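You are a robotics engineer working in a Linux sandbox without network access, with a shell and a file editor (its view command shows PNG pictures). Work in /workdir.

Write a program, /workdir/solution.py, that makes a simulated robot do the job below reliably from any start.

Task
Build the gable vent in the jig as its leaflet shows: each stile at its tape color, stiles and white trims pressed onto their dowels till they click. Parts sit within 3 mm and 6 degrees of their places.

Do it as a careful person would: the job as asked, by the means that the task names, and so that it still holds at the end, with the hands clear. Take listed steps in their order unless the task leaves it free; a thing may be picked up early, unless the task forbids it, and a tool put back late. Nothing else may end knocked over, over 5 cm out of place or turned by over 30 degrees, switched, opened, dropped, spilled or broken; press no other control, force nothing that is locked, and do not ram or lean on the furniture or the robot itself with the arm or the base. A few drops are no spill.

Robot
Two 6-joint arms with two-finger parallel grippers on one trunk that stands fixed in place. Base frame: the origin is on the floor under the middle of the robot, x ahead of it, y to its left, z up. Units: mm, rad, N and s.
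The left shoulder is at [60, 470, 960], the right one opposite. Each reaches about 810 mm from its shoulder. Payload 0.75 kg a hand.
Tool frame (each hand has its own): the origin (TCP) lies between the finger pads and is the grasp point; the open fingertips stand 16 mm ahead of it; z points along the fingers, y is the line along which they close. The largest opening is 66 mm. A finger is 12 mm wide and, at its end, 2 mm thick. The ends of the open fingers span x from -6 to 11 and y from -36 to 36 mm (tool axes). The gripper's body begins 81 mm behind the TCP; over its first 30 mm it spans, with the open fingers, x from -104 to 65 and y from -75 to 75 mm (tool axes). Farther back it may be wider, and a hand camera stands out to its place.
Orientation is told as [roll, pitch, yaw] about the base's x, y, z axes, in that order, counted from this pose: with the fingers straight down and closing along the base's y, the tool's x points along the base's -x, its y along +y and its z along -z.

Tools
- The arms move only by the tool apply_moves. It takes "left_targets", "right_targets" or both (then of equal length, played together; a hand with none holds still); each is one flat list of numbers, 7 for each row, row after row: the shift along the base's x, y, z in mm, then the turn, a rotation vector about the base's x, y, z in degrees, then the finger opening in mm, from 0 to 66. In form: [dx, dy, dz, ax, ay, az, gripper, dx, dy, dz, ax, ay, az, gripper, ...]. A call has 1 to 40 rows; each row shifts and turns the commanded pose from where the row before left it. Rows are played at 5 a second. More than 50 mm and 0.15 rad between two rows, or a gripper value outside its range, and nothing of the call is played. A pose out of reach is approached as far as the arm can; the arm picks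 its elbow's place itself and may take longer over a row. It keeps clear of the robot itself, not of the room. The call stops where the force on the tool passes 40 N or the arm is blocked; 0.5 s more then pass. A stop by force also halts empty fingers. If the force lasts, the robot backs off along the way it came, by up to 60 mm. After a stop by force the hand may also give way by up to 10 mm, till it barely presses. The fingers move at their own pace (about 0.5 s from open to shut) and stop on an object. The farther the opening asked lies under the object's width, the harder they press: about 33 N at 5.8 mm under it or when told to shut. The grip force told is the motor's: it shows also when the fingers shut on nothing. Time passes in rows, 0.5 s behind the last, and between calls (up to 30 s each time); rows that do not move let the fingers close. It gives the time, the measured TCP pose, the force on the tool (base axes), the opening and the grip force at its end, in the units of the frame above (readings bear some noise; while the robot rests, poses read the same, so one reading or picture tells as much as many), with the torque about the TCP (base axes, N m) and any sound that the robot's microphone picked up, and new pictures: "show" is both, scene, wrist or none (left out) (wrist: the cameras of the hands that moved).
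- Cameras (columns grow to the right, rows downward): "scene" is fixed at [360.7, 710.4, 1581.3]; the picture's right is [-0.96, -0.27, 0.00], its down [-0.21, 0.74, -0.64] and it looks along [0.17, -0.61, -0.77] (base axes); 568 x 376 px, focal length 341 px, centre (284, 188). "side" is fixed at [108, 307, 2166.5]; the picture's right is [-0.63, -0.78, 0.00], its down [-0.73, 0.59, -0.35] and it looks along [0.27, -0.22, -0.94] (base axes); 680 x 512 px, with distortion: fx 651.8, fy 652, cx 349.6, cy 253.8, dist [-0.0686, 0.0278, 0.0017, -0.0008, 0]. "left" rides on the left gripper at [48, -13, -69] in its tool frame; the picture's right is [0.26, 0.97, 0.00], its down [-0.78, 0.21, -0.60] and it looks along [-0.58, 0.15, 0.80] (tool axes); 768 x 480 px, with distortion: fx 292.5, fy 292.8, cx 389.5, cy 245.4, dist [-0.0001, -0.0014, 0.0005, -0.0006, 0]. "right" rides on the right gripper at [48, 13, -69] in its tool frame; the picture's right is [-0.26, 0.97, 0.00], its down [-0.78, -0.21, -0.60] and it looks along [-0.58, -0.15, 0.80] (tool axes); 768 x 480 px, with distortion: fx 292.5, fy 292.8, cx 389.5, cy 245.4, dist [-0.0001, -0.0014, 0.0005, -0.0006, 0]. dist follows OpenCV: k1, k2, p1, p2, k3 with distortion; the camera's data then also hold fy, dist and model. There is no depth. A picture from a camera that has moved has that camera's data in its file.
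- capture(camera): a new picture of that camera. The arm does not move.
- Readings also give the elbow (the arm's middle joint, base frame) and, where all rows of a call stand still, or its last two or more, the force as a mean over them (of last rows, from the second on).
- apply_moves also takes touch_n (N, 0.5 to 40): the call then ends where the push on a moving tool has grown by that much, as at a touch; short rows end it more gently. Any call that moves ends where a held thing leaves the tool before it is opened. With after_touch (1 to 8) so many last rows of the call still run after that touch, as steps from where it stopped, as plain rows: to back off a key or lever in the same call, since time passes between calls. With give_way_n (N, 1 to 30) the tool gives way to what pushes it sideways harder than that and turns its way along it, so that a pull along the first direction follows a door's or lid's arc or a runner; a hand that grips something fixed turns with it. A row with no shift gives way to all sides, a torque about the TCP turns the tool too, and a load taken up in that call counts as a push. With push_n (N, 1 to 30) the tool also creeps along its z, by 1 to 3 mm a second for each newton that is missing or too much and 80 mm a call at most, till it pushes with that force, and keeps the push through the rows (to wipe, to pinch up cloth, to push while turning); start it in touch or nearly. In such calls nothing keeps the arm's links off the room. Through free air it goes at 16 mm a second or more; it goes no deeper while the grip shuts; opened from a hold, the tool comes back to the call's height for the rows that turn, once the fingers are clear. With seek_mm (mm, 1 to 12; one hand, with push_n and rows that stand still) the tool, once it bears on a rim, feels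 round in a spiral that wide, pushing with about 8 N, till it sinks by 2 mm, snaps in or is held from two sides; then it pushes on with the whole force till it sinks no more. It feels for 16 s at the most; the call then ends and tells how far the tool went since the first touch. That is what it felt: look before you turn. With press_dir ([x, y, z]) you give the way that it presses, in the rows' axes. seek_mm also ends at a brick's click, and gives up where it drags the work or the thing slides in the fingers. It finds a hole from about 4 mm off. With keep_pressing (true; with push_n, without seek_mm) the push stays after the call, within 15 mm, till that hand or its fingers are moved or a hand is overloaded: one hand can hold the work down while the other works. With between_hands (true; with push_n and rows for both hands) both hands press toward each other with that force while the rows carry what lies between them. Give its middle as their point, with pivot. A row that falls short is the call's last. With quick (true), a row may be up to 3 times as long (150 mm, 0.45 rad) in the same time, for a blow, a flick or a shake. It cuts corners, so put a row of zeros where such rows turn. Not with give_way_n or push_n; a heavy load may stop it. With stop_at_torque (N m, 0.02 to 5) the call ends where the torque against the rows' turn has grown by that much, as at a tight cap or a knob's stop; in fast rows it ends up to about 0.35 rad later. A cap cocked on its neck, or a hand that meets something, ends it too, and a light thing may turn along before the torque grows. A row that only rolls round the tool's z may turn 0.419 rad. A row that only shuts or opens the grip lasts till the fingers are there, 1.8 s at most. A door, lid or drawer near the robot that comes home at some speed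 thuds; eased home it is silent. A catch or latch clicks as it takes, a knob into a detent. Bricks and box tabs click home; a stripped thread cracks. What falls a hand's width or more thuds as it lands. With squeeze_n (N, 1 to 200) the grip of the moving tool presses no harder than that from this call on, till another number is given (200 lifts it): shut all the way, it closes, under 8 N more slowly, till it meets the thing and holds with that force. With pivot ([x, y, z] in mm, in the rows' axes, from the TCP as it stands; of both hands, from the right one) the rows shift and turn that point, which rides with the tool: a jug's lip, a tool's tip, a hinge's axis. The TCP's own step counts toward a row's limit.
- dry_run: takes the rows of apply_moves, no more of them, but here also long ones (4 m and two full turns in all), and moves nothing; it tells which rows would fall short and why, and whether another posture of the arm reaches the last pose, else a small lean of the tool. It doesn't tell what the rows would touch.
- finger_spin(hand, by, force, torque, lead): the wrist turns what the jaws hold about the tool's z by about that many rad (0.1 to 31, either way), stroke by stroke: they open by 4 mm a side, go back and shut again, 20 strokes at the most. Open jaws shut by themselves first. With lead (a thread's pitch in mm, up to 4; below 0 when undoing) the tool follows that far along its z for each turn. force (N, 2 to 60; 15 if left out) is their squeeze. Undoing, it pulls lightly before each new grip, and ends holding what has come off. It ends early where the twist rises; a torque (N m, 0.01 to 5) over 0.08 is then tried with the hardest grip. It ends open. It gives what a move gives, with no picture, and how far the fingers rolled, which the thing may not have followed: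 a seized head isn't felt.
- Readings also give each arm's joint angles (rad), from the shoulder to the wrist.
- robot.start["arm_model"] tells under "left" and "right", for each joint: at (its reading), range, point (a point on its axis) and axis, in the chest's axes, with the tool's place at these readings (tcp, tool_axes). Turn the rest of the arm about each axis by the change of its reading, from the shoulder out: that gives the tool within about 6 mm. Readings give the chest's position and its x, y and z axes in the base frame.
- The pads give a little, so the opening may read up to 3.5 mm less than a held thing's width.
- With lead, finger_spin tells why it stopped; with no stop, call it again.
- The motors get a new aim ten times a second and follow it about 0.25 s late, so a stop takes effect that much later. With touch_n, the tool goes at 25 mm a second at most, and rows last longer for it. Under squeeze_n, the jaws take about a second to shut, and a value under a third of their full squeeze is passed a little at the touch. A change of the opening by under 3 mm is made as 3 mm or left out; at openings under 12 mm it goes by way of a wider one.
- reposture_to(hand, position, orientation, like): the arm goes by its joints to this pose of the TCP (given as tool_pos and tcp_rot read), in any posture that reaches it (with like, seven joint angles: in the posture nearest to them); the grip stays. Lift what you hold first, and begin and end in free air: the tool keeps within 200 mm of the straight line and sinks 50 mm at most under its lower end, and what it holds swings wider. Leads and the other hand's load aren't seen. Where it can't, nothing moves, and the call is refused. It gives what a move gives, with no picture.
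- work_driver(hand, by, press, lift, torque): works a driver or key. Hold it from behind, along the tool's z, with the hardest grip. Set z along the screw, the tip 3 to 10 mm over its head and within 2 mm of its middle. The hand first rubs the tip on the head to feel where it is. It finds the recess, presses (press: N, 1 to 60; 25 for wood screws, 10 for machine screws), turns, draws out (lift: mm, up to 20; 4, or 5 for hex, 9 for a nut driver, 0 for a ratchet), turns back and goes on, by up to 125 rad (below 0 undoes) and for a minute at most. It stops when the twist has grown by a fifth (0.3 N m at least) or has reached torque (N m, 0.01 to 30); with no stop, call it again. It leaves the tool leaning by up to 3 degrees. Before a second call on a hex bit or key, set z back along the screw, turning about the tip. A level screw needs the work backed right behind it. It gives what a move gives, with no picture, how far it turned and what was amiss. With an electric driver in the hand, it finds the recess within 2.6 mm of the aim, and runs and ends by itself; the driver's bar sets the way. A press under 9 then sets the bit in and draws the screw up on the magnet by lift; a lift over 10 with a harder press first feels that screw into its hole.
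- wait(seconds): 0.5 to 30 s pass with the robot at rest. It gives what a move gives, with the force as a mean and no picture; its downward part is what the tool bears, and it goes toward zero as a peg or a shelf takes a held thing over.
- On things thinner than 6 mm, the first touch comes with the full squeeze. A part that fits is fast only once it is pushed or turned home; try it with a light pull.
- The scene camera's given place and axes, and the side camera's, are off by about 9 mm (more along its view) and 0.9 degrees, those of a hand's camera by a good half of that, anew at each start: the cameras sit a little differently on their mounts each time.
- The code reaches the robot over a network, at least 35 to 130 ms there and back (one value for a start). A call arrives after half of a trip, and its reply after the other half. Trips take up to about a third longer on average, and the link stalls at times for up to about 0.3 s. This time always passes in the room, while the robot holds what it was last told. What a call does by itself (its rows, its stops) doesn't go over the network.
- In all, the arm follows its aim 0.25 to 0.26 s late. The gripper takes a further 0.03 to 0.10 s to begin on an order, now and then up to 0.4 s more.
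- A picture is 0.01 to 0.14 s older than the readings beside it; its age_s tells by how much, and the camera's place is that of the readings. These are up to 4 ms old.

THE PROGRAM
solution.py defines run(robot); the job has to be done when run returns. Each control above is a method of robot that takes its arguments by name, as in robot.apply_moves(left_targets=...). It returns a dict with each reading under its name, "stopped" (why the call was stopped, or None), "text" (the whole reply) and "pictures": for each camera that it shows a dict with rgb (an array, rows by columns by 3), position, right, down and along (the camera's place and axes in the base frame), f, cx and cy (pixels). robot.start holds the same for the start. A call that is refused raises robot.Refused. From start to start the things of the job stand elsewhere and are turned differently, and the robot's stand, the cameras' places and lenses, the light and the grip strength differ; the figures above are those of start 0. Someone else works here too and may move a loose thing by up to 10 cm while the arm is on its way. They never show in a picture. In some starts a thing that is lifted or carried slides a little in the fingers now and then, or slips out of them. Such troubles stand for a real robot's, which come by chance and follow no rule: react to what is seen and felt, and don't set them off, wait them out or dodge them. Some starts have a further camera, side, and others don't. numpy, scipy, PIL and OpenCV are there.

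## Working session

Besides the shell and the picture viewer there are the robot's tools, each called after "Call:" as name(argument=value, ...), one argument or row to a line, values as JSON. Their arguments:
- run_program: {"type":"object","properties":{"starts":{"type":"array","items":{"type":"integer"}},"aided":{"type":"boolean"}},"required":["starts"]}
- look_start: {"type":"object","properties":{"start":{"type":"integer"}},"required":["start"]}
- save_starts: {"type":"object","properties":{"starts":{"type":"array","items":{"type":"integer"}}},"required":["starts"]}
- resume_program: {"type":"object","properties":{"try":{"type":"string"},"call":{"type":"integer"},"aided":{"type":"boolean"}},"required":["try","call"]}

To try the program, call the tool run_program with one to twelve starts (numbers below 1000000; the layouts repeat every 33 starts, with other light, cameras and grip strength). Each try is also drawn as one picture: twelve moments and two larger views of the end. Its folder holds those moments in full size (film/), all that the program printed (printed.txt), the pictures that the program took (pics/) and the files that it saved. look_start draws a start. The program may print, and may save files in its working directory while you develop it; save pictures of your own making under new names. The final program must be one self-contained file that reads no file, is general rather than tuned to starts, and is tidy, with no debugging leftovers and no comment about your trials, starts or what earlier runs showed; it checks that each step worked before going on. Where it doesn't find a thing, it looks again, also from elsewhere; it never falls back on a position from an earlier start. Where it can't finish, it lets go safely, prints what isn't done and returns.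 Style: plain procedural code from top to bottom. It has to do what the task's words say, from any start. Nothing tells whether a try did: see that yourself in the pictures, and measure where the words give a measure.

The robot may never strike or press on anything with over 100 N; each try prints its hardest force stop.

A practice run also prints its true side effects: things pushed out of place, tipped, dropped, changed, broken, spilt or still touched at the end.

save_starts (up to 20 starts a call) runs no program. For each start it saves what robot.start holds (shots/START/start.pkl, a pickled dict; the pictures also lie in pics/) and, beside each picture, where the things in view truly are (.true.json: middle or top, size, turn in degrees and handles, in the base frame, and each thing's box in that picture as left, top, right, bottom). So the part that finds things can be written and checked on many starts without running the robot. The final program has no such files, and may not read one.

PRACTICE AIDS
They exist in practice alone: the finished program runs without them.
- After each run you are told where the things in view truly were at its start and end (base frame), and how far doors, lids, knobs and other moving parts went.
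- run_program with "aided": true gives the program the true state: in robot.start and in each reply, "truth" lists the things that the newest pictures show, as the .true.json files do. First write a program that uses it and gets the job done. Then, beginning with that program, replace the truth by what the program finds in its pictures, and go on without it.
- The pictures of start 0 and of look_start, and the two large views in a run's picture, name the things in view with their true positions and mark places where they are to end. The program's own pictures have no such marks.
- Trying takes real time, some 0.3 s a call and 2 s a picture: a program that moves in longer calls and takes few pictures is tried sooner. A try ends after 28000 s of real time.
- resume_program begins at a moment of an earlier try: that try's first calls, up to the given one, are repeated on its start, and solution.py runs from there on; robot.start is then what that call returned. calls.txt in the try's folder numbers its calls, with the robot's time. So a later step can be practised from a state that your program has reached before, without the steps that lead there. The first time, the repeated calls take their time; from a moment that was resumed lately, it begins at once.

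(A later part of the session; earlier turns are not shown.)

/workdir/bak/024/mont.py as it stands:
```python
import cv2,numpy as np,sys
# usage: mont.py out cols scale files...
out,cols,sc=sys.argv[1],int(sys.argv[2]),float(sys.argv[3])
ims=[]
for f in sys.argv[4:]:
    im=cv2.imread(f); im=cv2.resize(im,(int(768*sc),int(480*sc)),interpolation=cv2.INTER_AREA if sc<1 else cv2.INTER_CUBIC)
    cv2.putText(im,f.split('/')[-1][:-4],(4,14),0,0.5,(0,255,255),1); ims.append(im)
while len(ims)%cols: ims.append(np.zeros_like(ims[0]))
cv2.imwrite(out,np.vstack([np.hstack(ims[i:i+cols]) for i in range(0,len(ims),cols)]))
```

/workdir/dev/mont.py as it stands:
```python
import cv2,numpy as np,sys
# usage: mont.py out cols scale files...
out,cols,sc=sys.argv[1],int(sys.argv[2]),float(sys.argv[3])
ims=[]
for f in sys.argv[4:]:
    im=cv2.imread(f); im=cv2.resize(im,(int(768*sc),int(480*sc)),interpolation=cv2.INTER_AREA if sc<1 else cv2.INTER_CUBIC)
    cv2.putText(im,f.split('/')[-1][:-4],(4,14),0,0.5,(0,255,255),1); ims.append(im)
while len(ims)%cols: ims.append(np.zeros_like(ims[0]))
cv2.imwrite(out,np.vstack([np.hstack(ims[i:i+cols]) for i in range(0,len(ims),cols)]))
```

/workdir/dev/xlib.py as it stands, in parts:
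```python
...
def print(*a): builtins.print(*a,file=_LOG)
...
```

```bash
cd /workdir; ls runs/028_start95 | grep -v "^f\|^v" | head -30; ls runs/028_start95/v18[3-9]* runs/028_start95/v19* runs/028_start95/v2*; python3 dev/mont.py tmp/m.jpg 2 0.9 runs/028_start95/v185* runs/028_start95/v186* runs/028_start95/v187* runs/028_start95/v188*
```

```text
calls.txt
known.pkl
log.txt
pics
printed.txt
s189.pkl
s201.pkl
s213.pkl
seat0.pkl
seat1.pkl
seat2.pkl
seat3.pkl
seat4.pkl
seat5.pkl
seat6.pkl
seat7.pkl
solution.py
world.pkl
runs/028_start95/v183_rack.jpg
runs/028_start95/v184_rack.jpg
runs/028_start95/v185_fit.jpg
runs/028_start95/v186_fit.jpg
runs/028_start95/v187_fit.jpg
runs/028_start95/v188_fit.jpg
runs/028_start95/v189_search.jpg
runs/028_start95/v190_search.jpg
runs/028_start95/v191_search.jpg
runs/028_start95/v192_search.jpg
runs/028_start95/v193_search.jpg
runs/028_start95/v194_search.jpg
runs/028_start95/v195_search.jpg
runs/028_start95/v196_search.jpg
runs/028_start95/v197_search.jpg
runs/028_start95/v198_fit.jpg
runs/028_start95/v199_fit.jpg
runs/028_start95/v200_fit.jpg
runs/028_start95/v201_search.jpg
runs/028_start95/v202_search.jpg
runs/028_start95/v203_search.jpg
runs/028_start95/v204_search.jpg
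runs/028_start95/v205_search.jpg
runs/028_start95/v206_search.jpg
runs/028_start95/v207_search.jpg
runs/028_start95/v208_search.jpg
runs/028_start95/v209_search.jpg
runs/028_start95/v210_fit.jpg
runs/028_start95/v211_fit.jpg
runs/028_start95/v212_fit.jpg
runs/028_start95/v213_search.jpg
runs/028_start95/v214_search.jpg
runs/028_start95/v215_search.jpg
runs/028_start95/v216_search.jpg
runs/028_start95/v217_search.jpg
runs/028_start95/v218_search.jpg
runs/028_start95/v219_search.jpg
runs/028_start95/v220_search.jpg
runs/028_start95/v221_search.jpg
```

View /workdir/tmp/m.jpg

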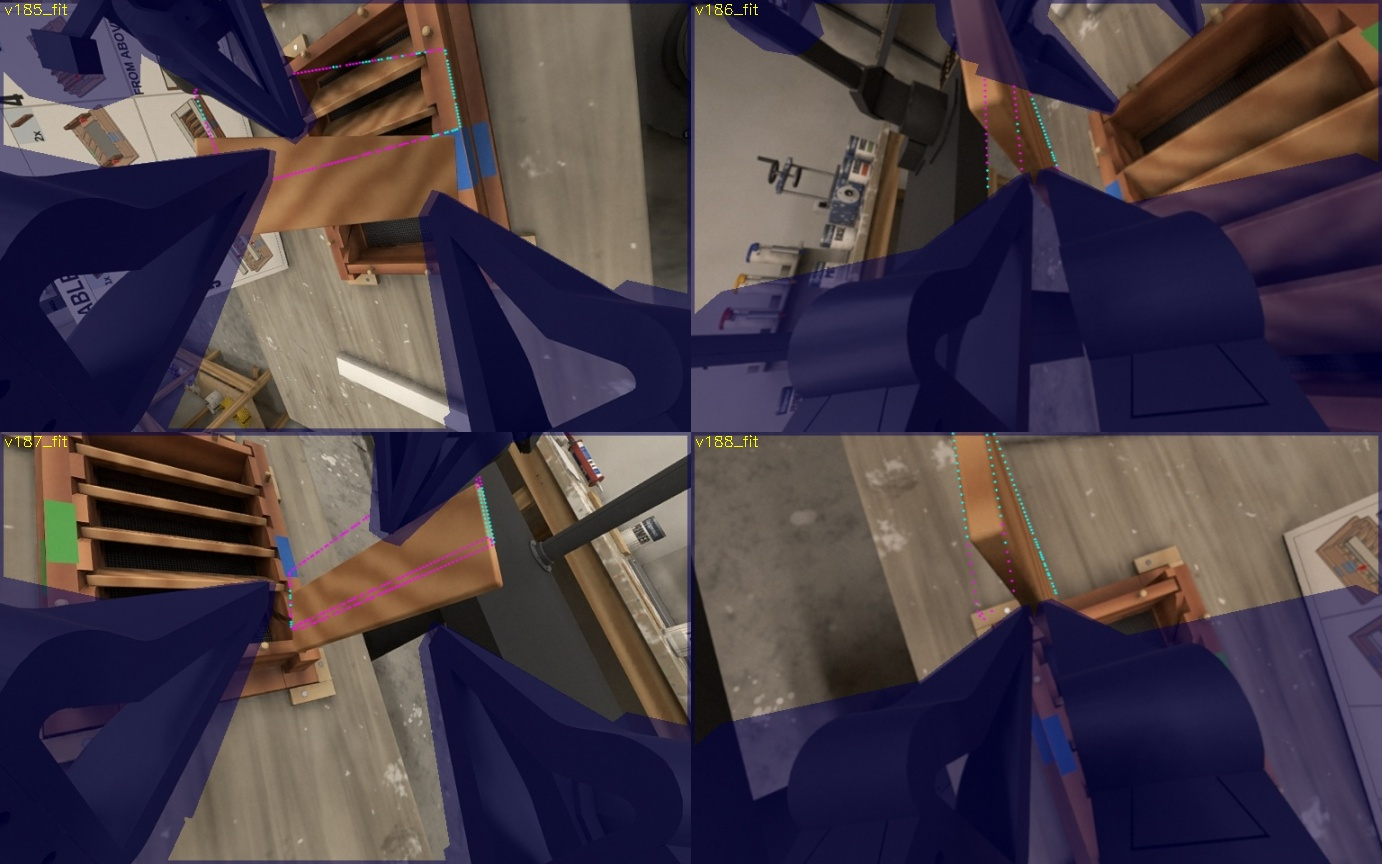

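```bash
cd /workdir; cat dev/p3_vision.py; grep -n "^def \|^[A-Z_]* =" dev/p1_geom.py dev/p2_shapes.py | cut -c1-170
```

```text
# ---------------------------------------------------------------- pictures and edge fitting

def project(view, T, points):
    """Pixels and depths of base-frame points for a camera at T."""
    c = (points - T[:3, 3]) @ T[:3, :3]
    depth = c[..., 2]
    z = np.maximum(depth, 1.0)
    x, y = np.clip(c[..., 0] / z, -3, 3), np.clip(c[..., 1] / z, -3, 3)
    k1, k2, p1, p2 = view.dist[:4]
    r2 = np.minimum(x * x + y * y, view.widest)
    radial = 1 + k1 * r2 + k2 * r2 * r2
    xd = x * radial + 2 * p1 * x * y + p2 * (r2 + 2 * x * x)
    yd = y * radial + p1 * (r2 + 2 * y * y) + 2 * p2 * x * y
    return np.stack([view.fx * xd + view.cx, view.fy * yd + view.cy], -1), depth


def sample(image, pixels):
    shape = pixels.shape[:-1]
    grid = pixels.reshape(shape[0], -1, 2).astype(np.float32)
    out = cv2.remap(image, grid[..., 0], grid[..., 1], cv2.INTER_LINEAR, borderMode=cv2.BORDER_CONSTANT)
    return out.reshape(shape + image.shape[2:])


def ramp(x, low, high):
    return np.clip((x - low) / (high - low), 0, 1)


def make_view(picture):
    """A picture with its lens, its pose as told, and maps of brightness, tint and kind of stuff."""
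    rgb = picture["rgb"].astype(np.float32)
    h, w = rgb.shape[:2]
    u, _, vt = np.linalg.svd(np.column_stack([picture[k] for k in ("right", "down", "along")]))
    view = Bag(rgb=picture["rgb"], fx=picture["f"], fy=picture.get("fy", picture["f"]), w=w, h=h,
               cx=picture["cx"], cy=picture["cy"], dist=np.array(picture.get("dist", np.zeros(5)), float),
               told=pose(u @ vt, picture["position"]), free=np.ones((h, w), np.float32))
    view.T = view.told.copy()
    view.widest = 1.3 * (w * w + h * h) / (4 * view.fx ** 2)
    soft = np.log(cv2.GaussianBlur(rgb, (0, 0), 1.1) + 6)
    red, yellow = soft[..., 0] - soft[..., 1], soft[..., 1] - soft[..., 2]
    light = soft.mean(2)
    grey = (light > 4.1) & (light < 5.45) & (red > -0.05) & (red < 0.24) & (yellow > -0.05) & (yellow < 0.33)
    cast = (np.median(red[grey]), np.median(yellow[grey])) if grey.sum() > 5000 else (0.09, 0.15)
    red, yellow = red - cast[0], yellow - cast[1]
    view.light, view.red, view.yellow = light, red, yellow
    wood = ramp(red + 0.3 * yellow, 0.12, 0.24)
    view.stuff = np.dstack([
        wood,
        (1 - wood) * ramp(light, 4.0, 4.5) * (1 - ramp(np.abs(red), 0.15, 0.25)),
        ramp(-yellow, 0.25, 0.4) * ramp(-red, 0.15, 0.3),
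        ramp(-red, 0.25, 0.4) * ramp(yellow, 0.05, 0.2),
        ramp(red + yellow, 0.02, 0.12) * ramp(light, 3.8, 4.2),
        (1 - wood) * (1 - ramp(light, 4.5, 4.9))]).astype(np.float32)
    view.feature = np.dstack([np.sqrt(cv2.GaussianBlur(rgb, (0, 0), 0.6).mean(2) + 6) / 5.5,
                              1.6 * red, 0.8 * yellow]).astype(np.float32)
    return view


def hidden_by(planes, eye, points):
    """Which points lie behind one of the convex blocks, seen from the eye."""
    start = planes[..., :3] @ eye + planes[..., 3] + 0.25
    rate = (points - eye) @ planes[..., :3].transpose(0, 2, 1)
    t = -start[:, None, :] / np.where(np.abs(rate) < 1e-9, 1e-9, rate)
    enter = np.where(rate < 0, t, 0).max(2)
    leave = np.where(rate >= 0, t, 1).min(2)
    return (enter < np.minimum(leave, 1)).any(0)


def visible_edges(view, body, bodies, spacing=4.0):
    """The edge points of a body that the view should show, in the body's own axes."""
    s = body.shape
    eye = carry(inv(body.T), view.T[:3, 3])
    ray = unit(eye - s.at)
    f1, f2 = (s.n1 * ray).sum(1), (s.n2 * ray).sum(1)
    taped = (s.stuff == BLUE) | (s.stuff == GREEN)
    outline = (f1 > 0) != (f2 > 0)
    crease = (np.minimum(f1, f2) > 0.12) & ((s.n1 * s.n2).sum(1) < 0.5) & (s.stuff < PINE)
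    keep = np.where(taped, f1 > 0.15, outline | crease)
    out = unit(np.cross(s.along, ray))
    out *= np.sign((out * np.where(taped[:, None], s.n2, s.n1 + s.n2)).sum(1))[:, None]
    round_off = np.where(outline[:, None], out, unit(s.n1 + s.n2)) - s.n1 - s.n2
    at = s.at + s.bevel[:, None] * round_off
    pixels, depth = project(view, view.T, carry(body.T, at))
    step = np.linalg.norm(project(view, view.T, carry(body.T, at + 2 * s.along))[0] - pixels, axis=1)
    keep &= (depth > 15) & (step > 0.4) & (sample(view.free, pixels[:, None])[:, 0] > 0.99)
    keep &= (np.arange(len(at)) * 0.618034) % 1 < step / spacing
    index = np.flatnonzero(keep)
    for other in bodies:
        if len(index):
            to_other = inv(other.T) @ body.T
            lifted = s.at[index] + 0.2 * out[index]
            index = index[~hidden_by(other.shape.planes, carry(to_other, eye), carry(to_other, lifted))]
    return Bag(view=view, body=body, at=at[index], along=s.along[index], out=out[index],
               stuff=s.stuff[index], outline=(outline | taped)[index],
               weight=np.clip(step[index] / spacing, 1, 2.5))


def draw_edges(e):
    """Where the edge points fall in the picture, and the outward normals there."""
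    view, T = e.view, e.body.T
    e.pixel, depth = project(view, view.T, carry(T, e.at))
    e.zoom = np.clip(view.fx / np.maximum(depth, 1), 0.9, 4.0)
    tangent = unit(project(view, view.T, carry(T, e.at + 0.5 * e.along))[0] - e.pixel)
    e.normal = np.column_stack([-tangent[:, 1], tangent[:, 0]])
    outward = project(view, view.T, carry(T, e.at + 0.5 * e.out))[0] - e.pixel
    e.normal *= np.where((e.normal * outward).sum(1) < 0, -1, 1)[:, None]
    return tangent


def edge_rates(e, centre):
    """How the edge points move across their edges as the body shifts, and turns about the centre."""
    X = carry(e.body.T, e.at)
    pixels = project(e.view, e.view.T, X + 0.1 * np.eye(4, 3)[:, None])[0]
    slope = 10 * ((pixels[:3] - pixels[3]) * e.normal).sum(2).T
    return np.hstack([slope, np.cross(X - centre, slope)])


def in_pixels(e, width):
    return np.clip(width * e.zoom, 1.0, 20.0)


def search_edges(e, width):
    """For each edge point: places across the edge where the picture has a fitting step, with scores."""
    view, tangent = e.view, draw_edges(e)
    reach = int(2.5 * in_pixels(e, width).max() + 2)
    offsets = np.arange(-reach - 3, reach + 4.0)
    across = e.pixel[:, None] + offsets[None, :, None] * e.normal[:, None]
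    strips = [sample(view.feature, across + k * tangent[:, None]) for k in (-2.5, -1, 1, 2.5)]
    profile = np.mean(strips, 0)
    size = np.linalg.norm(profile[:, 2:] - profile[:, :-2], axis=2)
    lengthwise = np.linalg.norm(strips[0] - strips[3], axis=2)[:, 1:-1]
    left, mid, right = size[:, 1:-3], size[:, 2:-2], size[:, 3:-1]
    peak = (mid > left) & (mid >= right)
    e.offset = offsets[3:-3] + np.clip(0.5 * (right - left) / np.maximum(2 * mid - left - right, 1e-6), -0.5, 0.5)
    own = np.zeros(across.shape[:2], np.float32)
    for stuff in np.unique(e.stuff):
        rows = e.stuff == stuff
        own[rows] = sample(np.ascontiguousarray(view.stuff[..., stuff]), across[rows])
    inner, outer = np.maximum(own[:, :-6], own[:, 1:-5]), own[:, 6:]
    brighter = ramp(profile[:, 1:-5, 0] - profile[:, 5:-1, 0], -0.05, 0.1)
    darker = ramp(profile[:, 5:-1, 0] - profile[:, 1:-5, 0], 0.05, 0.4)
    contrast = np.select([e.stuff[:, None] == WHITE, e.stuff[:, None] == DARK],
                         [0.2 + 0.8 * brighter, darker], 1 - 0.45 * outer)
    likely = inner * np.where(e.outline[:, None], contrast, 0.6 * outer)
    free = sample(view.free, across)
    strength = np.maximum(mid - 0.7 * lengthwise[:, 2:-2] - 0.015, 0)
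    e.score = peak * likely * strength / (strength + 0.07) * (np.minimum(free[:, :-6], free[:, 6:]) > 0.99)


def matched(e, width):
    """Distance to the likeliest steps near each edge point, and how much that match counts."""
    pixel = project(e.view, e.view.T, carry(e.body.T, e.at))[0]
    miss = e.offset - ((pixel - e.pixel) * e.normal).sum(1)[:, None]
    pull = e.score * np.exp(-0.5 * (miss / in_pixels(e, width)[:, None]) ** 2)
    total = (pull * e.score).sum(1)
    return (pull * e.score * miss).sum(1) / (total + 1e-9), pull.max(1)


def cross_matrix(v):
    return np.array([[0, -v[2], v[1]], [v[2], 0, -v[0]], [-v[1], v[0], 0]])


def tie(node, sigma, to=None, about=(0, 0, 0), axes=np.eye(3)):
    """A prior that keeps a view or body where it is now, alone or relative to another one.

    sigma: mm along and degrees about the axes, at the point `about`; both are given in the node's frame."""
    sigma = np.repeat(sigma, 3) if len(sigma) == 2 else np.array(sigma, float)
    return Bag(node=node, to=to, T=node.T.copy() if to is None else inv(to.T) @ node.T, axes=axes,
               about=np.array(about, float), sigma=np.r_[sigma[:3], np.radians(sigma[3:])])


def fit(views, bodies, ties, widths, others=()):
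    """Moves the tied views and bodies till the bodies' edges lie on the pictures' edges.

    The widths (mm) tell how far from an edge its match is sought, stage by stage."""
    nodes = list({id(t.node): t.node for t in ties}.values())
    slot = {id(n): slice(6 * i, 6 * i + 6) for i, n in enumerate(nodes)}
    centre = np.mean([b.T[:3, 3] for b in bodies], 0)
    edges, H, strain = [], np.eye(6 * len(nodes)), 0.0
    for stage, width in enumerate(widths):
        if stage % 2 == 0:
            edges = [visible_edges(v, b, list(bodies) + list(others), 4.0 if width < 3 else 7.0)
                     for v in views for b in bodies if id(v) in slot or id(b) in slot]
            edges = [e for e in edges if len(e.at)]
        for e in edges:
            search_edges(e, width)
        for _ in range(4):
            H, g, strain = np.zeros((6 * len(nodes),) * 2), np.zeros(6 * len(nodes)), 0.0
            for e in edges:
                miss, weight = matched(e, width)
                rates = edge_rates(e, centre)
                J = np.zeros((len(rates), len(g)))
                for node, sign in ((e.body, 1), (e.view, -1)):
                    if id(node) in slot:
                        J[:, slot[id(node)]] = sign * rates
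                weight = weight * e.weight / (2.1 * in_pixels(e, width)) ** 2
                H += J.T @ (J * weight[:, None])
                g += J.T @ (weight * miss)
            for t in ties:
                want = t.T if t.to is None else t.to.T @ t.T
                at, axes = carry(t.node.T, t.about), (want[:3, :3] @ t.axes).T
                miss = np.r_[axes @ (carry(want, t.about) - at), axes @ rotvec(want @ inv(t.node.T))] / t.sigma
                rate = np.block([[axes, -axes @ cross_matrix(at - centre)], [np.zeros((3, 3)), axes]])
                J = np.zeros((6, len(g)))
                for node, sign in ((t.node, 1), (t.to, -1)):
                    if id(node) in slot:
                        J[:, slot[id(node)]] = sign * rate / t.sigma[:, None]
                H += J.T @ J
                g += J.T @ miss
                strain += miss @ miss
            step = np.linalg.solve(H, g)
            for n in nodes:
                n.T = nudged(n.T, step[slot[id(n)]], centre)
    result = Bag(edges=edges, strain=strain, spread=np.linalg.inv(H), slot=slot, centre=centre, total=0.0)
    for e in edges:
        e.hit = matched(e, 0.7)[1]
        result.total += (e.hit * e.weight).sum()
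    return result


def support(result, body=None, view=None):
    """Share and number of edge points that were found again in the pictures."""
    hits = [e.hit > 0.12 for e in result.edges if (body is None or e.body is body) and (view is None or e.view is view)]
    hits = np.concatenate(hits) if hits else np.zeros(0)
    return hits.sum() / max(len(hits), 1), int(hits.sum())


dev/p1_geom.py:14:def unit(v):
dev/p1_geom.py:19:def pose(R=None, p=(0, 0, 0)):
dev/p1_geom.py:27:def shift(x, y=None, z=None):
dev/p1_geom.py:31:def spin(axis, degrees):
dev/p1_geom.py:35:def inv(T):
dev/p1_geom.py:39:def carry(T, points):
dev/p1_geom.py:43:def rotvec(R):
dev/p1_geom.py:47:def nudged(T, step, about):
dev/p1_geom.py:53:def gap(A, B, at=(0, 0, 0)):
dev/p1_geom.py:59:def heading(T):
dev/p1_geom.py:63:def flat(x, y, z, yaw):
dev/p2_shapes.py:5:TABLE_Z = 740.0
dev/p2_shapes.py:6:FRAME_H = 12.0
dev/p2_shapes.py:7:STILE_H = 44.0
dev/p2_shapes.py:8:DOWEL_H = 10.0
dev/p2_shapes.py:9:SLAT_LEAN = 40.0
dev/p2_shapes.py:10:SLOT_X = (-60.0, -20.0, 20.0, 60.0, 100.0)
dev/p2_shapes.py:11:END_SLOT_X = 119.0
dev/p2_shapes.py:12:SLOT_BACK = 74.0
dev/p2_shapes.py:13:DOWEL_Y = 82.0
dev/p2_shapes.py:16:def box(x0, x1, y0, y1, z0, z1):
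dev/p2_shapes.py:20:def dowel(x, y, z, height=DOWEL_H):
dev/p2_shapes.py:26:def faces_of(points):
dev/p2_shapes.py:31:def inside(planes, points):
dev/p2_shapes.py:35:def build_shape(blocks, tapes=(), hidden=(), bevel=0.0):
dev/p2_shapes.py:78:def patch(x0, x1, y0, y1, z):
dev/p2_shapes.py:82:def frame_shape():
dev/p2_shapes.py:95:def stile_shape(colour):
dev/p2_shapes.py:115:def plain_shape(length, width, height, stuff, dowels=()):
dev/p2_shapes.py:120:def rack_shape():
dev/p2_shapes.py:127:def leaflet_shape():
dev/p2_shapes.py:134:SHAPES = {
dev/p2_shapes.py:147:def make_body(kind, T=None):
dev/p2_shapes.py:152:def make_zone(*boxes):
dev/p2_shapes.py:158:def corners_of(body):
dev/p2_shapes.py:162:def middle_of(body):
```

```bash
cd /workdir; sed -n 1,449p dev/p7_find.py
```

```text
# ---------------------------------------------------------------- finding things

TABLE_AREA = (230.0, 900.0, -760.0, 760.0)
RACK_LOAD = ("slat",) * 5 + ("end board",) * 2


def edge_field(image, floor):
    """The edges of an image as doubled-angle vectors that level off at length 1."""
    gx, gy = (cv2.Sobel(image, cv2.CV_32F, *d, scale=0.125).reshape(image.shape[:2] + (-1,)) for d in ((1, 0), (0, 1)))
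    a, b = (gx * gx - gy * gy).sum(2), 2 * (gx * gy).sum(2)
    return np.dstack([a, b]) / (np.hypot(a, b) + floor ** 2)[..., None]


def overhead(views, z, area, material, cell):
    """Edges and material on a level plane as seen from straight above, averaged over the views."""
    x, y = np.meshgrid(np.arange(area[0], area[1], cell), np.arange(area[2], area[3], cell))
    points = np.dstack([x, y, np.full_like(x, z)])
    total, weights = np.zeros(x.shape + (3,), np.float32), np.zeros(x.shape, np.float32)
    for view in views:
        pixels, depth = project(view, view.T, points)
        seen = cv2.erode(((sample(view.free, pixels) > 0.99) & (depth > 40)).astype(np.uint8), np.ones((3, 3)))
        steep = (view.T[2, 3] - z) / np.linalg.norm(points - view.T[:3, 3], axis=2)
        weight = seen * ramp(steep, 0.3, 0.9) ** 2 * np.minimum(view.fx * cell / np.maximum(depth, 1), 1.5)
        if material == WOOD:
            stuff = sample(view.stuff[..., [WOOD, BLUE, GREEN]].sum(2).clip(0, 1), pixels)
            near = cv2.dilate(stuff, np.ones((3, 3)))
        else:
            near = sample(np.ascontiguousarray(view.stuff[..., WHITE]), pixels)
            light = sample(view.light, pixels)
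            usual = cv2.GaussianBlur(light * near * seen, (0, 0), 45 / cell) / (cv2.GaussianBlur(near * seen, (0, 0), 45 / cell) + 1e-3)
            stuff = near * ramp(light - usual, 0.02, 0.25)
            near = cv2.dilate(stuff, np.ones((5, 5)))
        field = edge_field(sample(view.feature, pixels), 0.04) * near[..., None]
        total += np.dstack([field, stuff]) * weight[..., None]
        weights += weight
    return total / (weights + 0.05)[..., None]


def overhead_pattern(outlines, yaw, cell, blur):
    """What `overhead` should show for flat outlines turned by yaw, scaled to give about 1 for a full match."""
    turned = [o @ spin(EZ, yaw)[:2, :2].T / cell for o in outlines]
    half = np.ceil(np.abs(np.vstack(turned)).max(0)).astype(int) + 8
    mask = np.zeros((2 * half[1] + 1, 2 * half[0] + 1), np.uint8)
    for o in turned:
        cv2.fillConvexPoly(mask, cv2.convexHull(((o + half) * 16).astype(np.int32)), 255, cv2.LINE_8, 4)
    mask = cv2.GaussianBlur(mask.astype(np.float32) / 255, (0, 0), 0.8)
    field = cv2.GaussianBlur(edge_field(mask, 0.2), (0, 0), blur)
    band = cv2.GaussianBlur(mask, (0, 0), blur) - cv2.GaussianBlur(mask, (0, 0), blur + 3)
    return np.dstack([field / np.linalg.norm(field, axis=2).sum(), band / np.abs(band).sum()]), half


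def likely_moves(bodies, views, area, count, yaws=range(0, 180, 3), cell=2.5, blur=0.8):
    """Moves on the table that would bring these bodies, as one, to where the views show something like them."""
    centre = np.mean([middle_of(b)[:2] for b in bodies], 0)
    outlines = [carry(b.T, block)[:, :2] - centre for b in bodies for block in b.shape.blocks]
    z = np.mean([corners_of(b)[:, 2].max() for b in bodies])
    rim = np.linalg.norm(np.vstack(outlines), axis=1).max() + 10 * cell
    area = np.array(area) + rim * np.array([-1, 1, -1, 1])
    image = overhead(views, z, area, bodies[0].shape.material, cell)
    found = []
    for yaw in yaws:
        pattern, half = overhead_pattern(outlines, yaw, cell, blur)
        score = cv2.matchTemplate(image, pattern, cv2.TM_CCORR)
        for row, column in np.argwhere((score == cv2.dilate(score, np.ones((9, 9)))) & (score > 0.15)):
            found.append((float(score[row, column]), area[0] + cell * (column + half[0]), area[2] + cell * (row + half[1]), yaw))
    best = []
    for score, x, y, yaw in sorted(found, reverse=True):
        if len(best) < count and all(np.hypot(x - b[1], y - b[2]) > 22 or abs((yaw - b[3] + 90) % 180 - 90) > 20 for b in best):
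            best.append((score, x, y, yaw))
    return [(score, flat(x, y, 0, yaw) @ shift(-centre[0], -centre[1], 0)) for score, x, y, yaw in best]


def half_turn(bodies):
    centre = np.mean([middle_of(b) for b in bodies], 0)
    return shift(centre) @ spin(EZ, 180) @ shift(-centre)


def best_views(views, point, count=4):
    """The views that show a point from nearest."""
    rated = []
    for view in views:
        pixels, depth = project(view, view.T, point + 40 * np.vstack([np.eye(3)[:2], -np.eye(3)[:2], np.zeros(3)]))
        rated.append((sample(view.free, pixels[:, None])[:, 0] * (depth > 40)).mean() / np.linalg.norm(point - view.T[:3, 3]))
    return [views[i] for i in np.argsort(rated)[::-1][:count] if rated[i] > 0]


def stuff_share(result, body, stuff):
    """Share of a body's edge points of one stuff that were found again."""
    hits = [e.hit[e.stuff == stuff] > 0.12 for e in result.edges if e.body is body]
    return np.concatenate(hits + [np.zeros(1)]).mean()


def face_share(views, body, others):
    """Share of a body's visible faces that the views show in its material."""
    shape, good = body.shape, []
    spots = shape.lo + (shape.hi - shape.lo) * (0.15 + 0.7 * np.array(
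        [(x, y, z) for x in np.linspace(0, 1, 15) for y in (0, 0.5, 1) for z in (0, 0.5, 1)]))
    for view in views:
        points = carry(body.T, spots)
        for other in others:
            points = points[~hidden_by(other.shape.planes, carry(inv(other.T), view.T[:3, 3]), carry(inv(other.T), points))]
        if len(points):
            pixels, depth = project(view, view.T, points[:, None])
            stuff = sample(view.stuff[..., [WOOD, BLUE, GREEN] if shape.material == WOOD else [WHITE] * 3].max(2), pixels)
            good += list(stuff[(sample(view.free, pixels) > 0.99) & (depth > 15)] > 0.5)
    return np.mean(good) if good else 0.0


def hole_darkness(views, trim, z):
    """How much darker than their surroundings the places of a trim's holes look on its face at height z."""
    x = 80.0 if trim.kind == "long trim" else 35.0
    ring = np.array([(np.cos(a), np.sin(a), 0) for a in np.arange(12) * np.pi / 6])
    spots = np.array([(side * x + dx, dy, z) for side in (-1, 1) for dx in (-3, 0, 3) for dy in (-2, 0, 2)])
    points, dips = carry(trim.T, spots[:, None] + np.vstack([1.2 * ring, 9 * ring])), []
    for view in views:
        facing = unit(carry(inv(trim.T), view.T[:3, 3]) - spots)[:, 2] * (1 if z else -1)
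        pixels, depth = project(view, view.T, points)
        light = sample(view.light, pixels)
        seen = (facing > 0.3) & (sample(view.free, pixels).min(1) > 0.99) & (depth.min(1) > 20)
        dip = np.where(seen, np.percentile(light[:, 12:], 15, axis=1) - light[:, :12].mean(1), -np.inf)
        dips += [d for d in dip.reshape(2, -1).max(1) if np.isfinite(d)]
    return np.median(dips) if dips else 0.1


def is_upside_down(views, part):
    """Whether a trim's holes show on the face that was taken for its top."""
    if "trim" in part.kind: print("      holes", hole_darkness(views, part, part.shape.hi[2]), hole_darkness(views, part, 0))  #dev
    return "trim" in part.kind and hole_darkness(views, part, part.shape.hi[2]) > hole_darkness(views, part, 0)


def on_table(kind, turn):
    """The pose of a part that is turned so and lies on the table with its middle over the origin."""
    T = turn @ shift(-(SHAPES[kind].lo + SHAPES[kind].hi) / 2)
    return shift(0, 0, TABLE_Z - corners_of(make_body(kind, T))[:, 2].min()) @ T


def resting_poses(kind):
    """The ways in which a part can lie on the table, the usual one first."""
    rolls = {"slat": (90,), "end board": (90, 0)}.get(kind, (0, 90, -90) if "stile" in kind else (0, 90))
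    return [on_table(kind, spin(EX, roll)) for roll in rolls]


def overlap(a, b):
    """How deep (mm) the middle parts of two bodies reach into each other."""
    return -box_clearance(placed_balls(a.T, part_balls(a.shape)) * (1, 1, 1, 0.87), boxes_of([b]))


def rate_pose(world, part, views, doubt):
    """Fits a part from where it is supposed to be. Gives how well the views bear that out, or 0."""
    others, near = [b for b in standing(world) if b.solid], best_views(views, middle_of(part))
    if not near or any(overlap(part, b) > 7 for b in others if b.kind not in ("frame", "leaflet", "rack")):
        return 0.0
    result = fit(near, [part], [tie(part, doubt)], (10, 6, 3, 1.5), others)
    share, found = support(result)
    tape = stuff_share(result, part, BLUE if part.kind == "blue stile" else GREEN) if "stile" in part.kind else 1.0
    hidden = "stile" in part.kind and not any(np.isin(e.stuff, (BLUE, GREEN)).any() for e in result.edges)
    faces = face_share(near, part, others)
    world.note("search", near[0], result, part.kind, middle_of(part), heading(part.T), share, found, tape, faces)  #dev
    return share + 0.3 * tape if share > 0.55 and found > 60 and (tape > 0.4 or hidden) and faces > 0.8 else 0.0


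def search_part(world, kind, views, area, rests, count=3):
    """The best matches for a part of this kind that lies flat on the table, as (merit, pose)."""
    matches = []
    for rest in rests:
        part = make_body(kind, rest)
        for _, move in likely_moves([part], views, area, count + sum(p.shape.material == part.shape.material for p in world.parts) // 3):
            for T in [move @ rest] + [move @ half_turn([make_body(kind, rest)]) @ rest] * (kind in ("blue stile", "green stile", "end board")):
                part.T = T
                matches.append((rate_pose(world, part, views, (6, 2)), part.T))
    return sorted((m for m in matches if m[0] > 0), key=lambda m: -m[0])


def fresh_edges(view, known, material):
    """The edge field of a view where it shows the material, less the edges that known things account for."""
    field = edge_field(view.feature, 0.03)
    drawn = np.zeros_like(field)
    for body in known:
        e = visible_edges(view, body, known, 2.0)
        if len(e.at):
            draw_edges(e)
            for (x, y), (nx, ny) in zip(e.pixel, e.normal):
                cv2.circle(drawn, (int(round(x)), int(round(y))), 3, (nx * nx - ny * ny, 2 * nx * ny), -1)
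    near = cv2.dilate(np.ascontiguousarray(view.stuff[..., material]), np.ones((5, 5))) * view.free
    return cv2.GaussianBlur(field * (near * (1 - ramp((unit(field) * drawn).sum(2), 0.85, 0.96)))[..., None], (0, 0), 1.3).astype(np.float32)


def edge_match(view, points, directions):
    """How much of a fresh edge the view shows at each point, running in that direction."""
    pixels, depth = project(view, view.T, points)
    t = unit(project(view, view.T, points + directions)[0] - pixels)
    found = sample(view.fresh, pixels)
    return (found[..., 0] * (t[..., 1] ** 2 - t[..., 0] ** 2) - 2 * found[..., 1] * t[..., 0] * t[..., 1]) * (depth > 40)


def straight_edges(view):
    """The rays to the two ends of the view's longest fresh straight edges."""
    grey = [np.clip(gain * view.feature[..., k] + 60 * k, 0, 255).astype(np.uint8) for k, gain in ((0, 85), (1, 110))]
    ends = np.vstack([np.zeros((1, 1, 4))] + [lines for lines in (cv2.createLineSegmentDetector().detect(g)[0] for g in grey) if lines is not None])
    ends = ends.reshape(-1, 2, 2)
    span = ends[:, 1] - ends[:, 0]
    strength = np.linalg.norm(sample(view.fresh, ends[:, :1] + np.linspace(0, 1, 12)[:, None] * span[:, None]), axis=2).mean(1)
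    ends = ends[np.argsort(-strength * np.linalg.norm(span, axis=1))[:30]]
    return unit(np.dstack([(ends - (view.cx, view.cy)) / (view.fx, view.fy), np.ones((len(ends), 2))])) @ view.T[:3, :3].T


def edges_in_space(views, length, count):
    """Straight edges on which the views agree, as middles and directions."""
    rays, lines = [straight_edges(view) for view in views], []
    for i, j in ((i, j) for i in range(len(views)) for j in range(len(views)) if i != j):
        eye, normals = views[i].T[:3, 3], unit(np.cross(rays[j][:, 0], rays[j][:, 1]))
        reach = (normals @ (views[j].T[:3, 3] - eye)) / (rays[i] @ normals.T + 1e-9)
        lines.append((eye + reach[..., None] * rays[i][:, :, None]).transpose(0, 2, 1, 3).reshape(-1, 2, 3))
    lines = np.concatenate(lines)
    size = np.linalg.norm(lines[:, 1] - lines[:, 0], axis=1)
    lines = lines[(lines[..., 2].min(1) > TABLE_Z - 4) & (lines[..., 2].max(1) < TABLE_Z + 170) & (size > 30) & (size < length + 15)][:30000]
    span = lines[:, 1:] - lines[:, :1]
    points = lines[:, :1] + np.linspace(0.05, 0.95, 10)[:, None] * span
    agreement = np.sort([edge_match(view, points, unit(span)).mean(1) for view in views], 0)[-3:].clip(0).prod(0)
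    best = []
    for k in np.argsort(-agreement * np.linalg.norm(span[:, 0], axis=1))[:600]:
        if len(best) < count and all(np.linalg.norm(np.cross(lines[k] - middle, way), axis=1).max() > 4 for middle, way in best):
            best.append((lines[k].mean(0), unit(span[k, 0])))
    return best


def search_tumbled(world, kind, views):
    """The best matches for a part of this kind that may lie any way and on anything, as (merit, pose)."""
    shape = SHAPES[kind]
    size, centre = shape.hi - shape.lo, (shape.lo + shape.hi) / 2
    outline = plain_shape(*size, shape.material)
    at, along, n1, n2 = (a[::len(a) // 60] for a in (outline.at, outline.along, outline.n1, outline.n2))
    for view in views:
        view.fresh = fresh_edges(view, [b for b in standing(world) if b.solid], shape.material)
    lying = np.array([shift(x, 0, 0) @ spin(EX, roll) @ shift(0, side * size[1] / 2, 0) for roll in range(0, 360, 12)
                      for side in (-1, 1) for x in np.linspace(-0.36, 0.36, 17) * size[0]])
    guesses = []
    for middle, way in edges_in_space(views, size[0], 24):
        across = unit(np.cross(EZ, way))
        poses = pose(np.column_stack([way, across, np.cross(way, across)]), middle) @ lying
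        turn = np.swapaxes(poses[:, :3, :3], 1, 2)
        points, score = at @ turn + poses[:, None, :3, 3], 0.0
        for view in views:
            facing = [((n @ turn) * (view.T[:3, 3] - points)).sum(2) > 0 for n in (n1, n2)]
            score += (edge_match(view, points, along @ turn) * (1.0 * (facing[0] | facing[1]) - 0.4 * (facing[0] & facing[1]))).mean(1)
        score[points[..., 2].min(1) < TABLE_Z - 5] = 0
        guesses.append((score.max(), poses[np.argmax(score)]))
    matches, tried = [], []
    for score, T in sorted(guesses, key=lambda g: -g[0]):
        spots = np.sort(corners_of(make_body(kind, T)), 0)
        if len(tried) < 4 and all(np.abs(spots - other).max() > 6 for other in tried):
            tried.append(spots)
            print("      guess", round(score, 2), T[:3, 3], T[:3, 0], T[:3, 2])  #dev
            for axis in [None] + [EX] * (kind == "end board") + [EX, EY, EZ] * ("stile" in kind):
                part = make_body(kind, T if axis is None else T @ shift(centre) @ spin(axis, 180) @ shift(-centre))
                matches.append((rate_pose(world, part, views, (5, 5)), part.T))
    return sorted((m for m in matches if m[0] > 0), key=lambda m: -m[0])


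def fit_rack(world, rack, load, views, widths=(10, 6, 3, 1.5)):
    """Fits the rack by the parts that stand in it. Gives the smallest and the mean share of their edges found."""
    ties = [tie(rack, (8, 8, 1.5, 0.5, 0.5, 4))] + [tie(p, (2.5, 0.6, 0.5, 1, 0.3, 0.5), to=rack) for p in load]
    ties += [view_tie(v) for v in views[1:]]
    others = [rack] + [b for b in standing(world, load + [rack]) if b.solid]
    told = [v.T for v in views]
    result = fit(views, load, ties, widths, others)
    shares = [support(result, p)[0] for p in load]
    world.note("rack", views[0], result, rack.T[:3, 3], heading(rack.T), np.array(shares), result.total)  #dev
    for view, T in zip(views, told):
        view.T = T
    return np.array(shares)


def search_rack(world, rack, load, views, area):
    """Moves the rack and its load to where the views show them. Gives whether they were found."""
    group = load + [rack]
    start, best = [b.T for b in group], (0.0, [b.T for b in group])
    turn = half_turn(load)
    for _, move in likely_moves(load, views, area, 3):
        for way in (move, move @ turn):
            for body, T in zip(group, start):
                body.T = way @ T
            near = best_views(views, middle_of(rack))
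            shares = fit_rack(world, rack, load, near) if near else np.zeros(1)
            if shares.min() > 0.4 and shares.min() + shares.mean() > best[0]:
                best = shares.min() + shares.mean(), [b.T for b in group]
    for body, T in zip(group, best[1]):
        body.T = T
    return best[0] > 0


def search_leaflet(world, views):
    """The leaflet's pose: where its white border stands out most, behind the frame."""
    leaflet = make_body("leaflet")
    x, y, yaw = (a.ravel() for a in np.meshgrid(np.arange(120, 330, 10), np.arange(-300, 301, 10), np.arange(-120, -59, 4)))
    poses = np.tile(np.eye(4), (len(x), 1, 1))
    poses[:, :3, :3], poses[:, :3, 3] = turns(2, np.radians(yaw)), world.frame.T[:3, 3] + np.column_stack([x, y, 0 * x])
    rim = np.array([(u, v) for u in (-1, 1) for v in np.linspace(-0.9, 0.9, 7)] + [(u, v) for v in (-1, 1) for u in np.linspace(-0.9, 0.9, 7)])
    score = np.zeros(len(poses))
    for view in views:
        light = np.dstack([cv2.GaussianBlur(view.light, (0, 0), 2.5), view.stuff[..., WHITE], view.free])
        sides = []
        for grow in (-12, 12):
            up = 151 + rim[:, 1] * (151 + grow)
            spots = np.column_stack([rim[:, 0] * (210 + grow), 0.5 * up, 0.866 * up, 0 * up])
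            pixels, depth = project(view, view.T, placed_balls(poses, spots)[..., :3])
            sides.append(sample(light, pixels) * (depth > 40)[..., None])
        inner, outer = sides
        score += ((np.clip(inner[..., 0] - outer[..., 0], -0.25, 0.25) + 0.2 * (inner[..., 1] - 1))
                  * (np.minimum(inner[..., 2], outer[..., 2]) > 0.99)).sum(1)
    leaflet.T = poses[np.argmax(score)]
    near = best_views(views, middle_of(leaflet))
    result = fit(near, [leaflet], [tie(leaflet, (10, 10, 1, 1, 0.5, 4))], (14, 8, 5, 3, 2), [b for b in standing(world) if b.solid])
    world.note("leaflet", near[0], result, leaflet.T[:3, 3], heading(leaflet.T), score.max(), *support(result))  #dev
    return leaflet if support(result)[0] > 0.3 else None


# ---------------------------------------------------------------- getting to know the place

def look_from(world, arm, target, eye):
    """Takes a picture of the target from as near the wished place of the camera as the arm gets."""
    target = np.array(target, float)
    far = np.linalg.norm(eye - target)
    q = view_points(world, arm, target, (0.8 * far, 1.2 * far), (0, 60), 2500)
    miss = np.linalg.norm((tool_at(arm, q) @ arm.mount)[:, :3, 3] - eye, axis=1) + 12 * np.abs(q - arm.q).max(1)
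    for goal in q[np.argsort(miss)[:5]]:
        corners = route(world, arm, goal)
        if corners is not None:
            for corner in corners:
                swing(world, arm, corner)
            break
    return take_view(world, arm)


def spot_frame(world, view, area, yaws):
    """Looks for the frame in one view. Gives the pose that the frame seems to have in it, or None."""
    frame, best = make_body("frame", flat(0, 0, TABLE_Z, 0)), (0.0, None)
    told = view.T
    for _, move in likely_moves([frame], [view], area, 3, yaws, 4.0, 1.6):
        for yaw in (0, 180):
            frame.T, view.T = move @ flat(0, 0, TABLE_Z, yaw), told
            result = fit([view], [frame], [tie(view, (15, 4), about=carry(inv(told), frame.T[:3, 3]))], (20, 14, 8, 5, 3, 1.5, 1))
            share, count = support(result)
            tape = max(stuff_share(result, frame, BLUE), stuff_share(result, frame, GREEN))
            world.note("spot", view, result, frame.T[:3, 3], heading(frame.T), _, share, count, tape)  #dev
            if share > 0.55 and count > 150 and tape > 0.4 and result.total > best[0]:
                best = result.total, told @ inv(view.T) @ frame.T
    view.T = told
    return best[1]


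def find_frame(world, arm):
    """Looks over the table till the frame shows."""
    side = 1 if arm.side == "left" else -1
    for x, y, back in ((500, 30, 130), (500, 30 + 120 * side, 60), (560, 30 - 100 * side, 200), (420, 30, 100), (540, 280 * side, 120)):
        view = look_from(world, arm, (x, y, TABLE_Z), np.array([x - back, y + 130 * side, TABLE_Z + 370]))
        seen = spot_frame(world, view, (x - 220, x + 220, y - 300, y + 300), range(0, 180, 4))
        if seen is not None:
            world.frame.T = flat(seen[0, 3], seen[1, 3], TABLE_Z, heading(seen))
            return True
    return False


def learn_arm(world, arm, arms):
    """Measures an arm's errors from views of the frame in widely different postures."""
    centre = world.frame.T[:3, 3]
    options, chosen, views = view_points(world, arm, centre, (220, 340), (5, 48), 3000), [], []
    while len(views) < 6 and len(chosen) < 14:
        spread = np.linalg.norm((options[:, None] - np.array(chosen or [arm.q])) * (2, 2, 2, 1, 2, 1), axis=2).min(1)
        chosen.append(options[np.argmax(spread) if chosen else np.argmin(spread)])
        corners = route(world, arm, chosen[-1])
        if corners is None:
            continue
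        for corner in corners:
            swing(world, arm, corner)
        view = take_view(world, arm)
        if len(views) < 2 or not sight_frame(world, view, (5, 2.5)):
            yaw = int(heading(world.frame.T))
            seen = spot_frame(world, view, np.repeat(world.frame.T[:2, 3], 2) + (-80, 80, -80, 80), range(yaw - 16, yaw + 17, 4))
            if seen is None:
                continue
            view.T = world.frame.T @ inv(seen) @ view.T
            if not sight_frame(world, view, (5, 2.5)):
                continue
        views.append(view)
        calibrate(world, arms, move_frame=True)
    if len(views) < 4:
        raise Setback("the %s camera does not make out the frame" % arm.side)
    measure_fingers(arm, views[:4])
    calibrate(world, arms, move_frame=True)
    return views


def refresh(views):
    for view in views:
        view.T = tool_at(view.arm, view.q) @ view.arm.mount


def survey(world, arm, shuffle=0.0):
    """Pictures of an arm's side of the table."""
    side = 1 if arm.side == "left" else -1
    x, y = world.frame.T[:2, 3]
    near, far = y + side * 270, max(side * y + 400, 480) * side
    views = []
    for target, offset in (((x - 10, near), (-60, -110)), ((x + 70, near), (-30, 60)), ((x - 20, far), (-70, 110)),
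                           ((x + 120, far), (-40, -40)), ((x + 40, (near + far) / 2), (-170, 0))):
        target = np.r_[target + shuffle * world.dice.normal(0, 60, 2), TABLE_Z + 20]
        views.append(look_from(world, arm, target, target + (offset[0], side * offset[1], 310)))
    return views


def find_loose(world, kind, views, area, count=1, every_way=False):
    """Adds up to so many parts of a kind that the views show lying about. Gives them."""
    found = []
    for _, T in search_part(world, kind, views, area, resting_poses(kind)[:None if every_way else 1], count + 2):
        part = make_body(kind, T)
        if len(found) < count and all(overlap(part, other) < 7 for other in found):
            found.append(part)
    world.parts += found
    return found


def find_rack(world, views):
    rack = make_body("rack", flat(0, 0, TABLE_Z, 0))
    load = [make_body(kind, flat(0, 34 * k - 102, TABLE_Z + 6, 0)) for k, kind in enumerate(RACK_LOAD)]
    if search_rack(world, rack, load, views, TABLE_AREA):
        for part in load:
            part.rack = rack
        world.fixtures.append(rack)
        world.parts += load


def find_all(world, views):
    """Adds whatever is still missing from the picture of the table. Gives whether all is found now."""
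    def missing(kind, count=1):
        return count - sum(b.kind == kind for b in world.fixtures + world.parts)

    if missing("rack"):
        find_rack(world, views)
    if missing("leaflet"):
        world.fixtures += filter(None, [search_leaflet(world, views)])
    loose = (("blue stile", 1), ("green stile", 1), ("long trim", 2), ("short trim", 2))
    for kind, count in loose:
        for every_way in (False, True):
            if missing(kind, count):
                find_loose(world, kind, views, TABLE_AREA, missing(kind, count), every_way)
    return not any(missing(*each) for each in loose + (("rack", 1), ("leaflet", 1)))
```

```bash
cd /workdir; tail -5 runs/028_start75/log.txt | cut -c1-200; cat dev/env.py; cat > tmp/t50.py <<'E'
import sys; exec(open('/workdir/dev/env.py').read())
import pickle, time
w=load_world('runs/028_start80/world.pkl') if 'load_world' in globals() else None
print(w is None)
E
grep -n "pickle" tmp/t42.py | head -5; grep -v " fit \| search \| spot \| sight \| rack \[" runs/028_start80/log.txt | cut -c1-190 | grep -A12 "slipped out" | head -50
```

```text
      seen at [ 0.9  0.7  8.1  0.9 -1.9  8.2]
long trim: the long trim does not go in
SETBACK 1537 437 [([660.0, -22.0, 845.0], -90, [826.0, 864.0]), ([556.0, 417.0, 749.0], 6, [740.0, 758.0])]
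left arm: no place to lay the long trim down
left arm: no place to lay the long trim down
import glob,pickle,time,json,sys
for _f in sorted(glob.glob('/workdir/dev/p[0-9]_*.py'))+['/workdir/dev/dbg.py']:
    exec(compile(open(_f).read(),_f,'exec'))
np.set_printoptions(precision=2,suppress=True,linewidth=160)
def ld(f): return pickle.load(open(f,'rb'))
slat: the slat has slipped out of the right hand
SETBACK 329 126 [([481.0, -153.0, 772.0], -180, [751.0, 793.0]), ([424.0, -390.0, 770.0], -83, [746.0, 795.0]), ([456.0, -380.0, 770.0], -83, [746.0, 795.0]), ([490.0, -376.0, 770.0], -83, [
      guess 1.64 [ 415.91 -392.67  796.14] [-0.12  0.99 -0.02] [ 0.   -0.02 -1.  ]
      guess 1.6 [ 416.81 -394.52  790.06] [ 0.12 -0.99  0.02] [ 0.   -0.02 -1.  ]
      guess 1.47 [ 414.73 -392.    749.38] [ 0.15 -0.99 -0.07] [ 0.01 -0.07  1.  ]
      guess 1.03 [ 414.9  -390.7   821.41] [-0.12  0.99 -0.01] [ 0.   -0.01 -1.  ]
   again slat True [ 416.37 -392.93  768.49] -83.09747825945983
  plan slat right w8x-32a40 2.7 pick 343
      resting slat [-1.2  1.6  0.2 -0.3 -0.1  0.2] True
      resting slat [ 0.5 -1.4  1.1 -0.2  0.1 -0.1] True
      closed right 6.8 of 8.0 squeeze 32.9
  plan slat right w8x-32a40 2.7 seat 354
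      entry 0.0 0.0 38.0
--
slat: the slat has slipped out of the right hand
SETBACK 434 158 [([481.0, -153.0, 772.0], -180, [751.0, 793.0]), ([422.0, -397.0, 770.0], -82, [746.0, 795.0]), ([481.0, -113.0, 772.0], 0, [751.0, 793.0]), ([480.0, -73.0, 772.0], -180, [75
      guess 1.54 [ 413.91 -402.13  796.01] [ 0.13 -0.99  0.  ] [ 0. -0. -1.]
      guess 1.46 [ 414.34 -401.68  790.06] [ 0.13 -0.99  0.01] [ 0.   -0.01 -1.  ]
      guess 1.44 [ 412.35 -395.95  797.71] [-0.13  0.99 -0.07] [ 0.01 -0.07 -1.  ]
      guess 1.41 [ 413.6  -400.75  797.54] [ 0.12 -0.99  0.09] [ 0.01 -0.09 -1.  ]
   again slat True [ 413.65 -400.33  770.41] -82.33950400746498
  plan slat right w8x-32a150 3.8 pick 448
      resting slat [ 0.6 -1.6  0.2 -0.9  0.  -0.3] True
      resting slat [ 0.9  1.1 -0.4 -0.1 -0.3  0.2] True
      closed right 6.8 of 8.0 squeeze 32.2
  plan slat right w8x-32a150 3.8 pass 459
      hold change [-2.3 -0.7 -0.9 -0.2  0.5  0.2]
```

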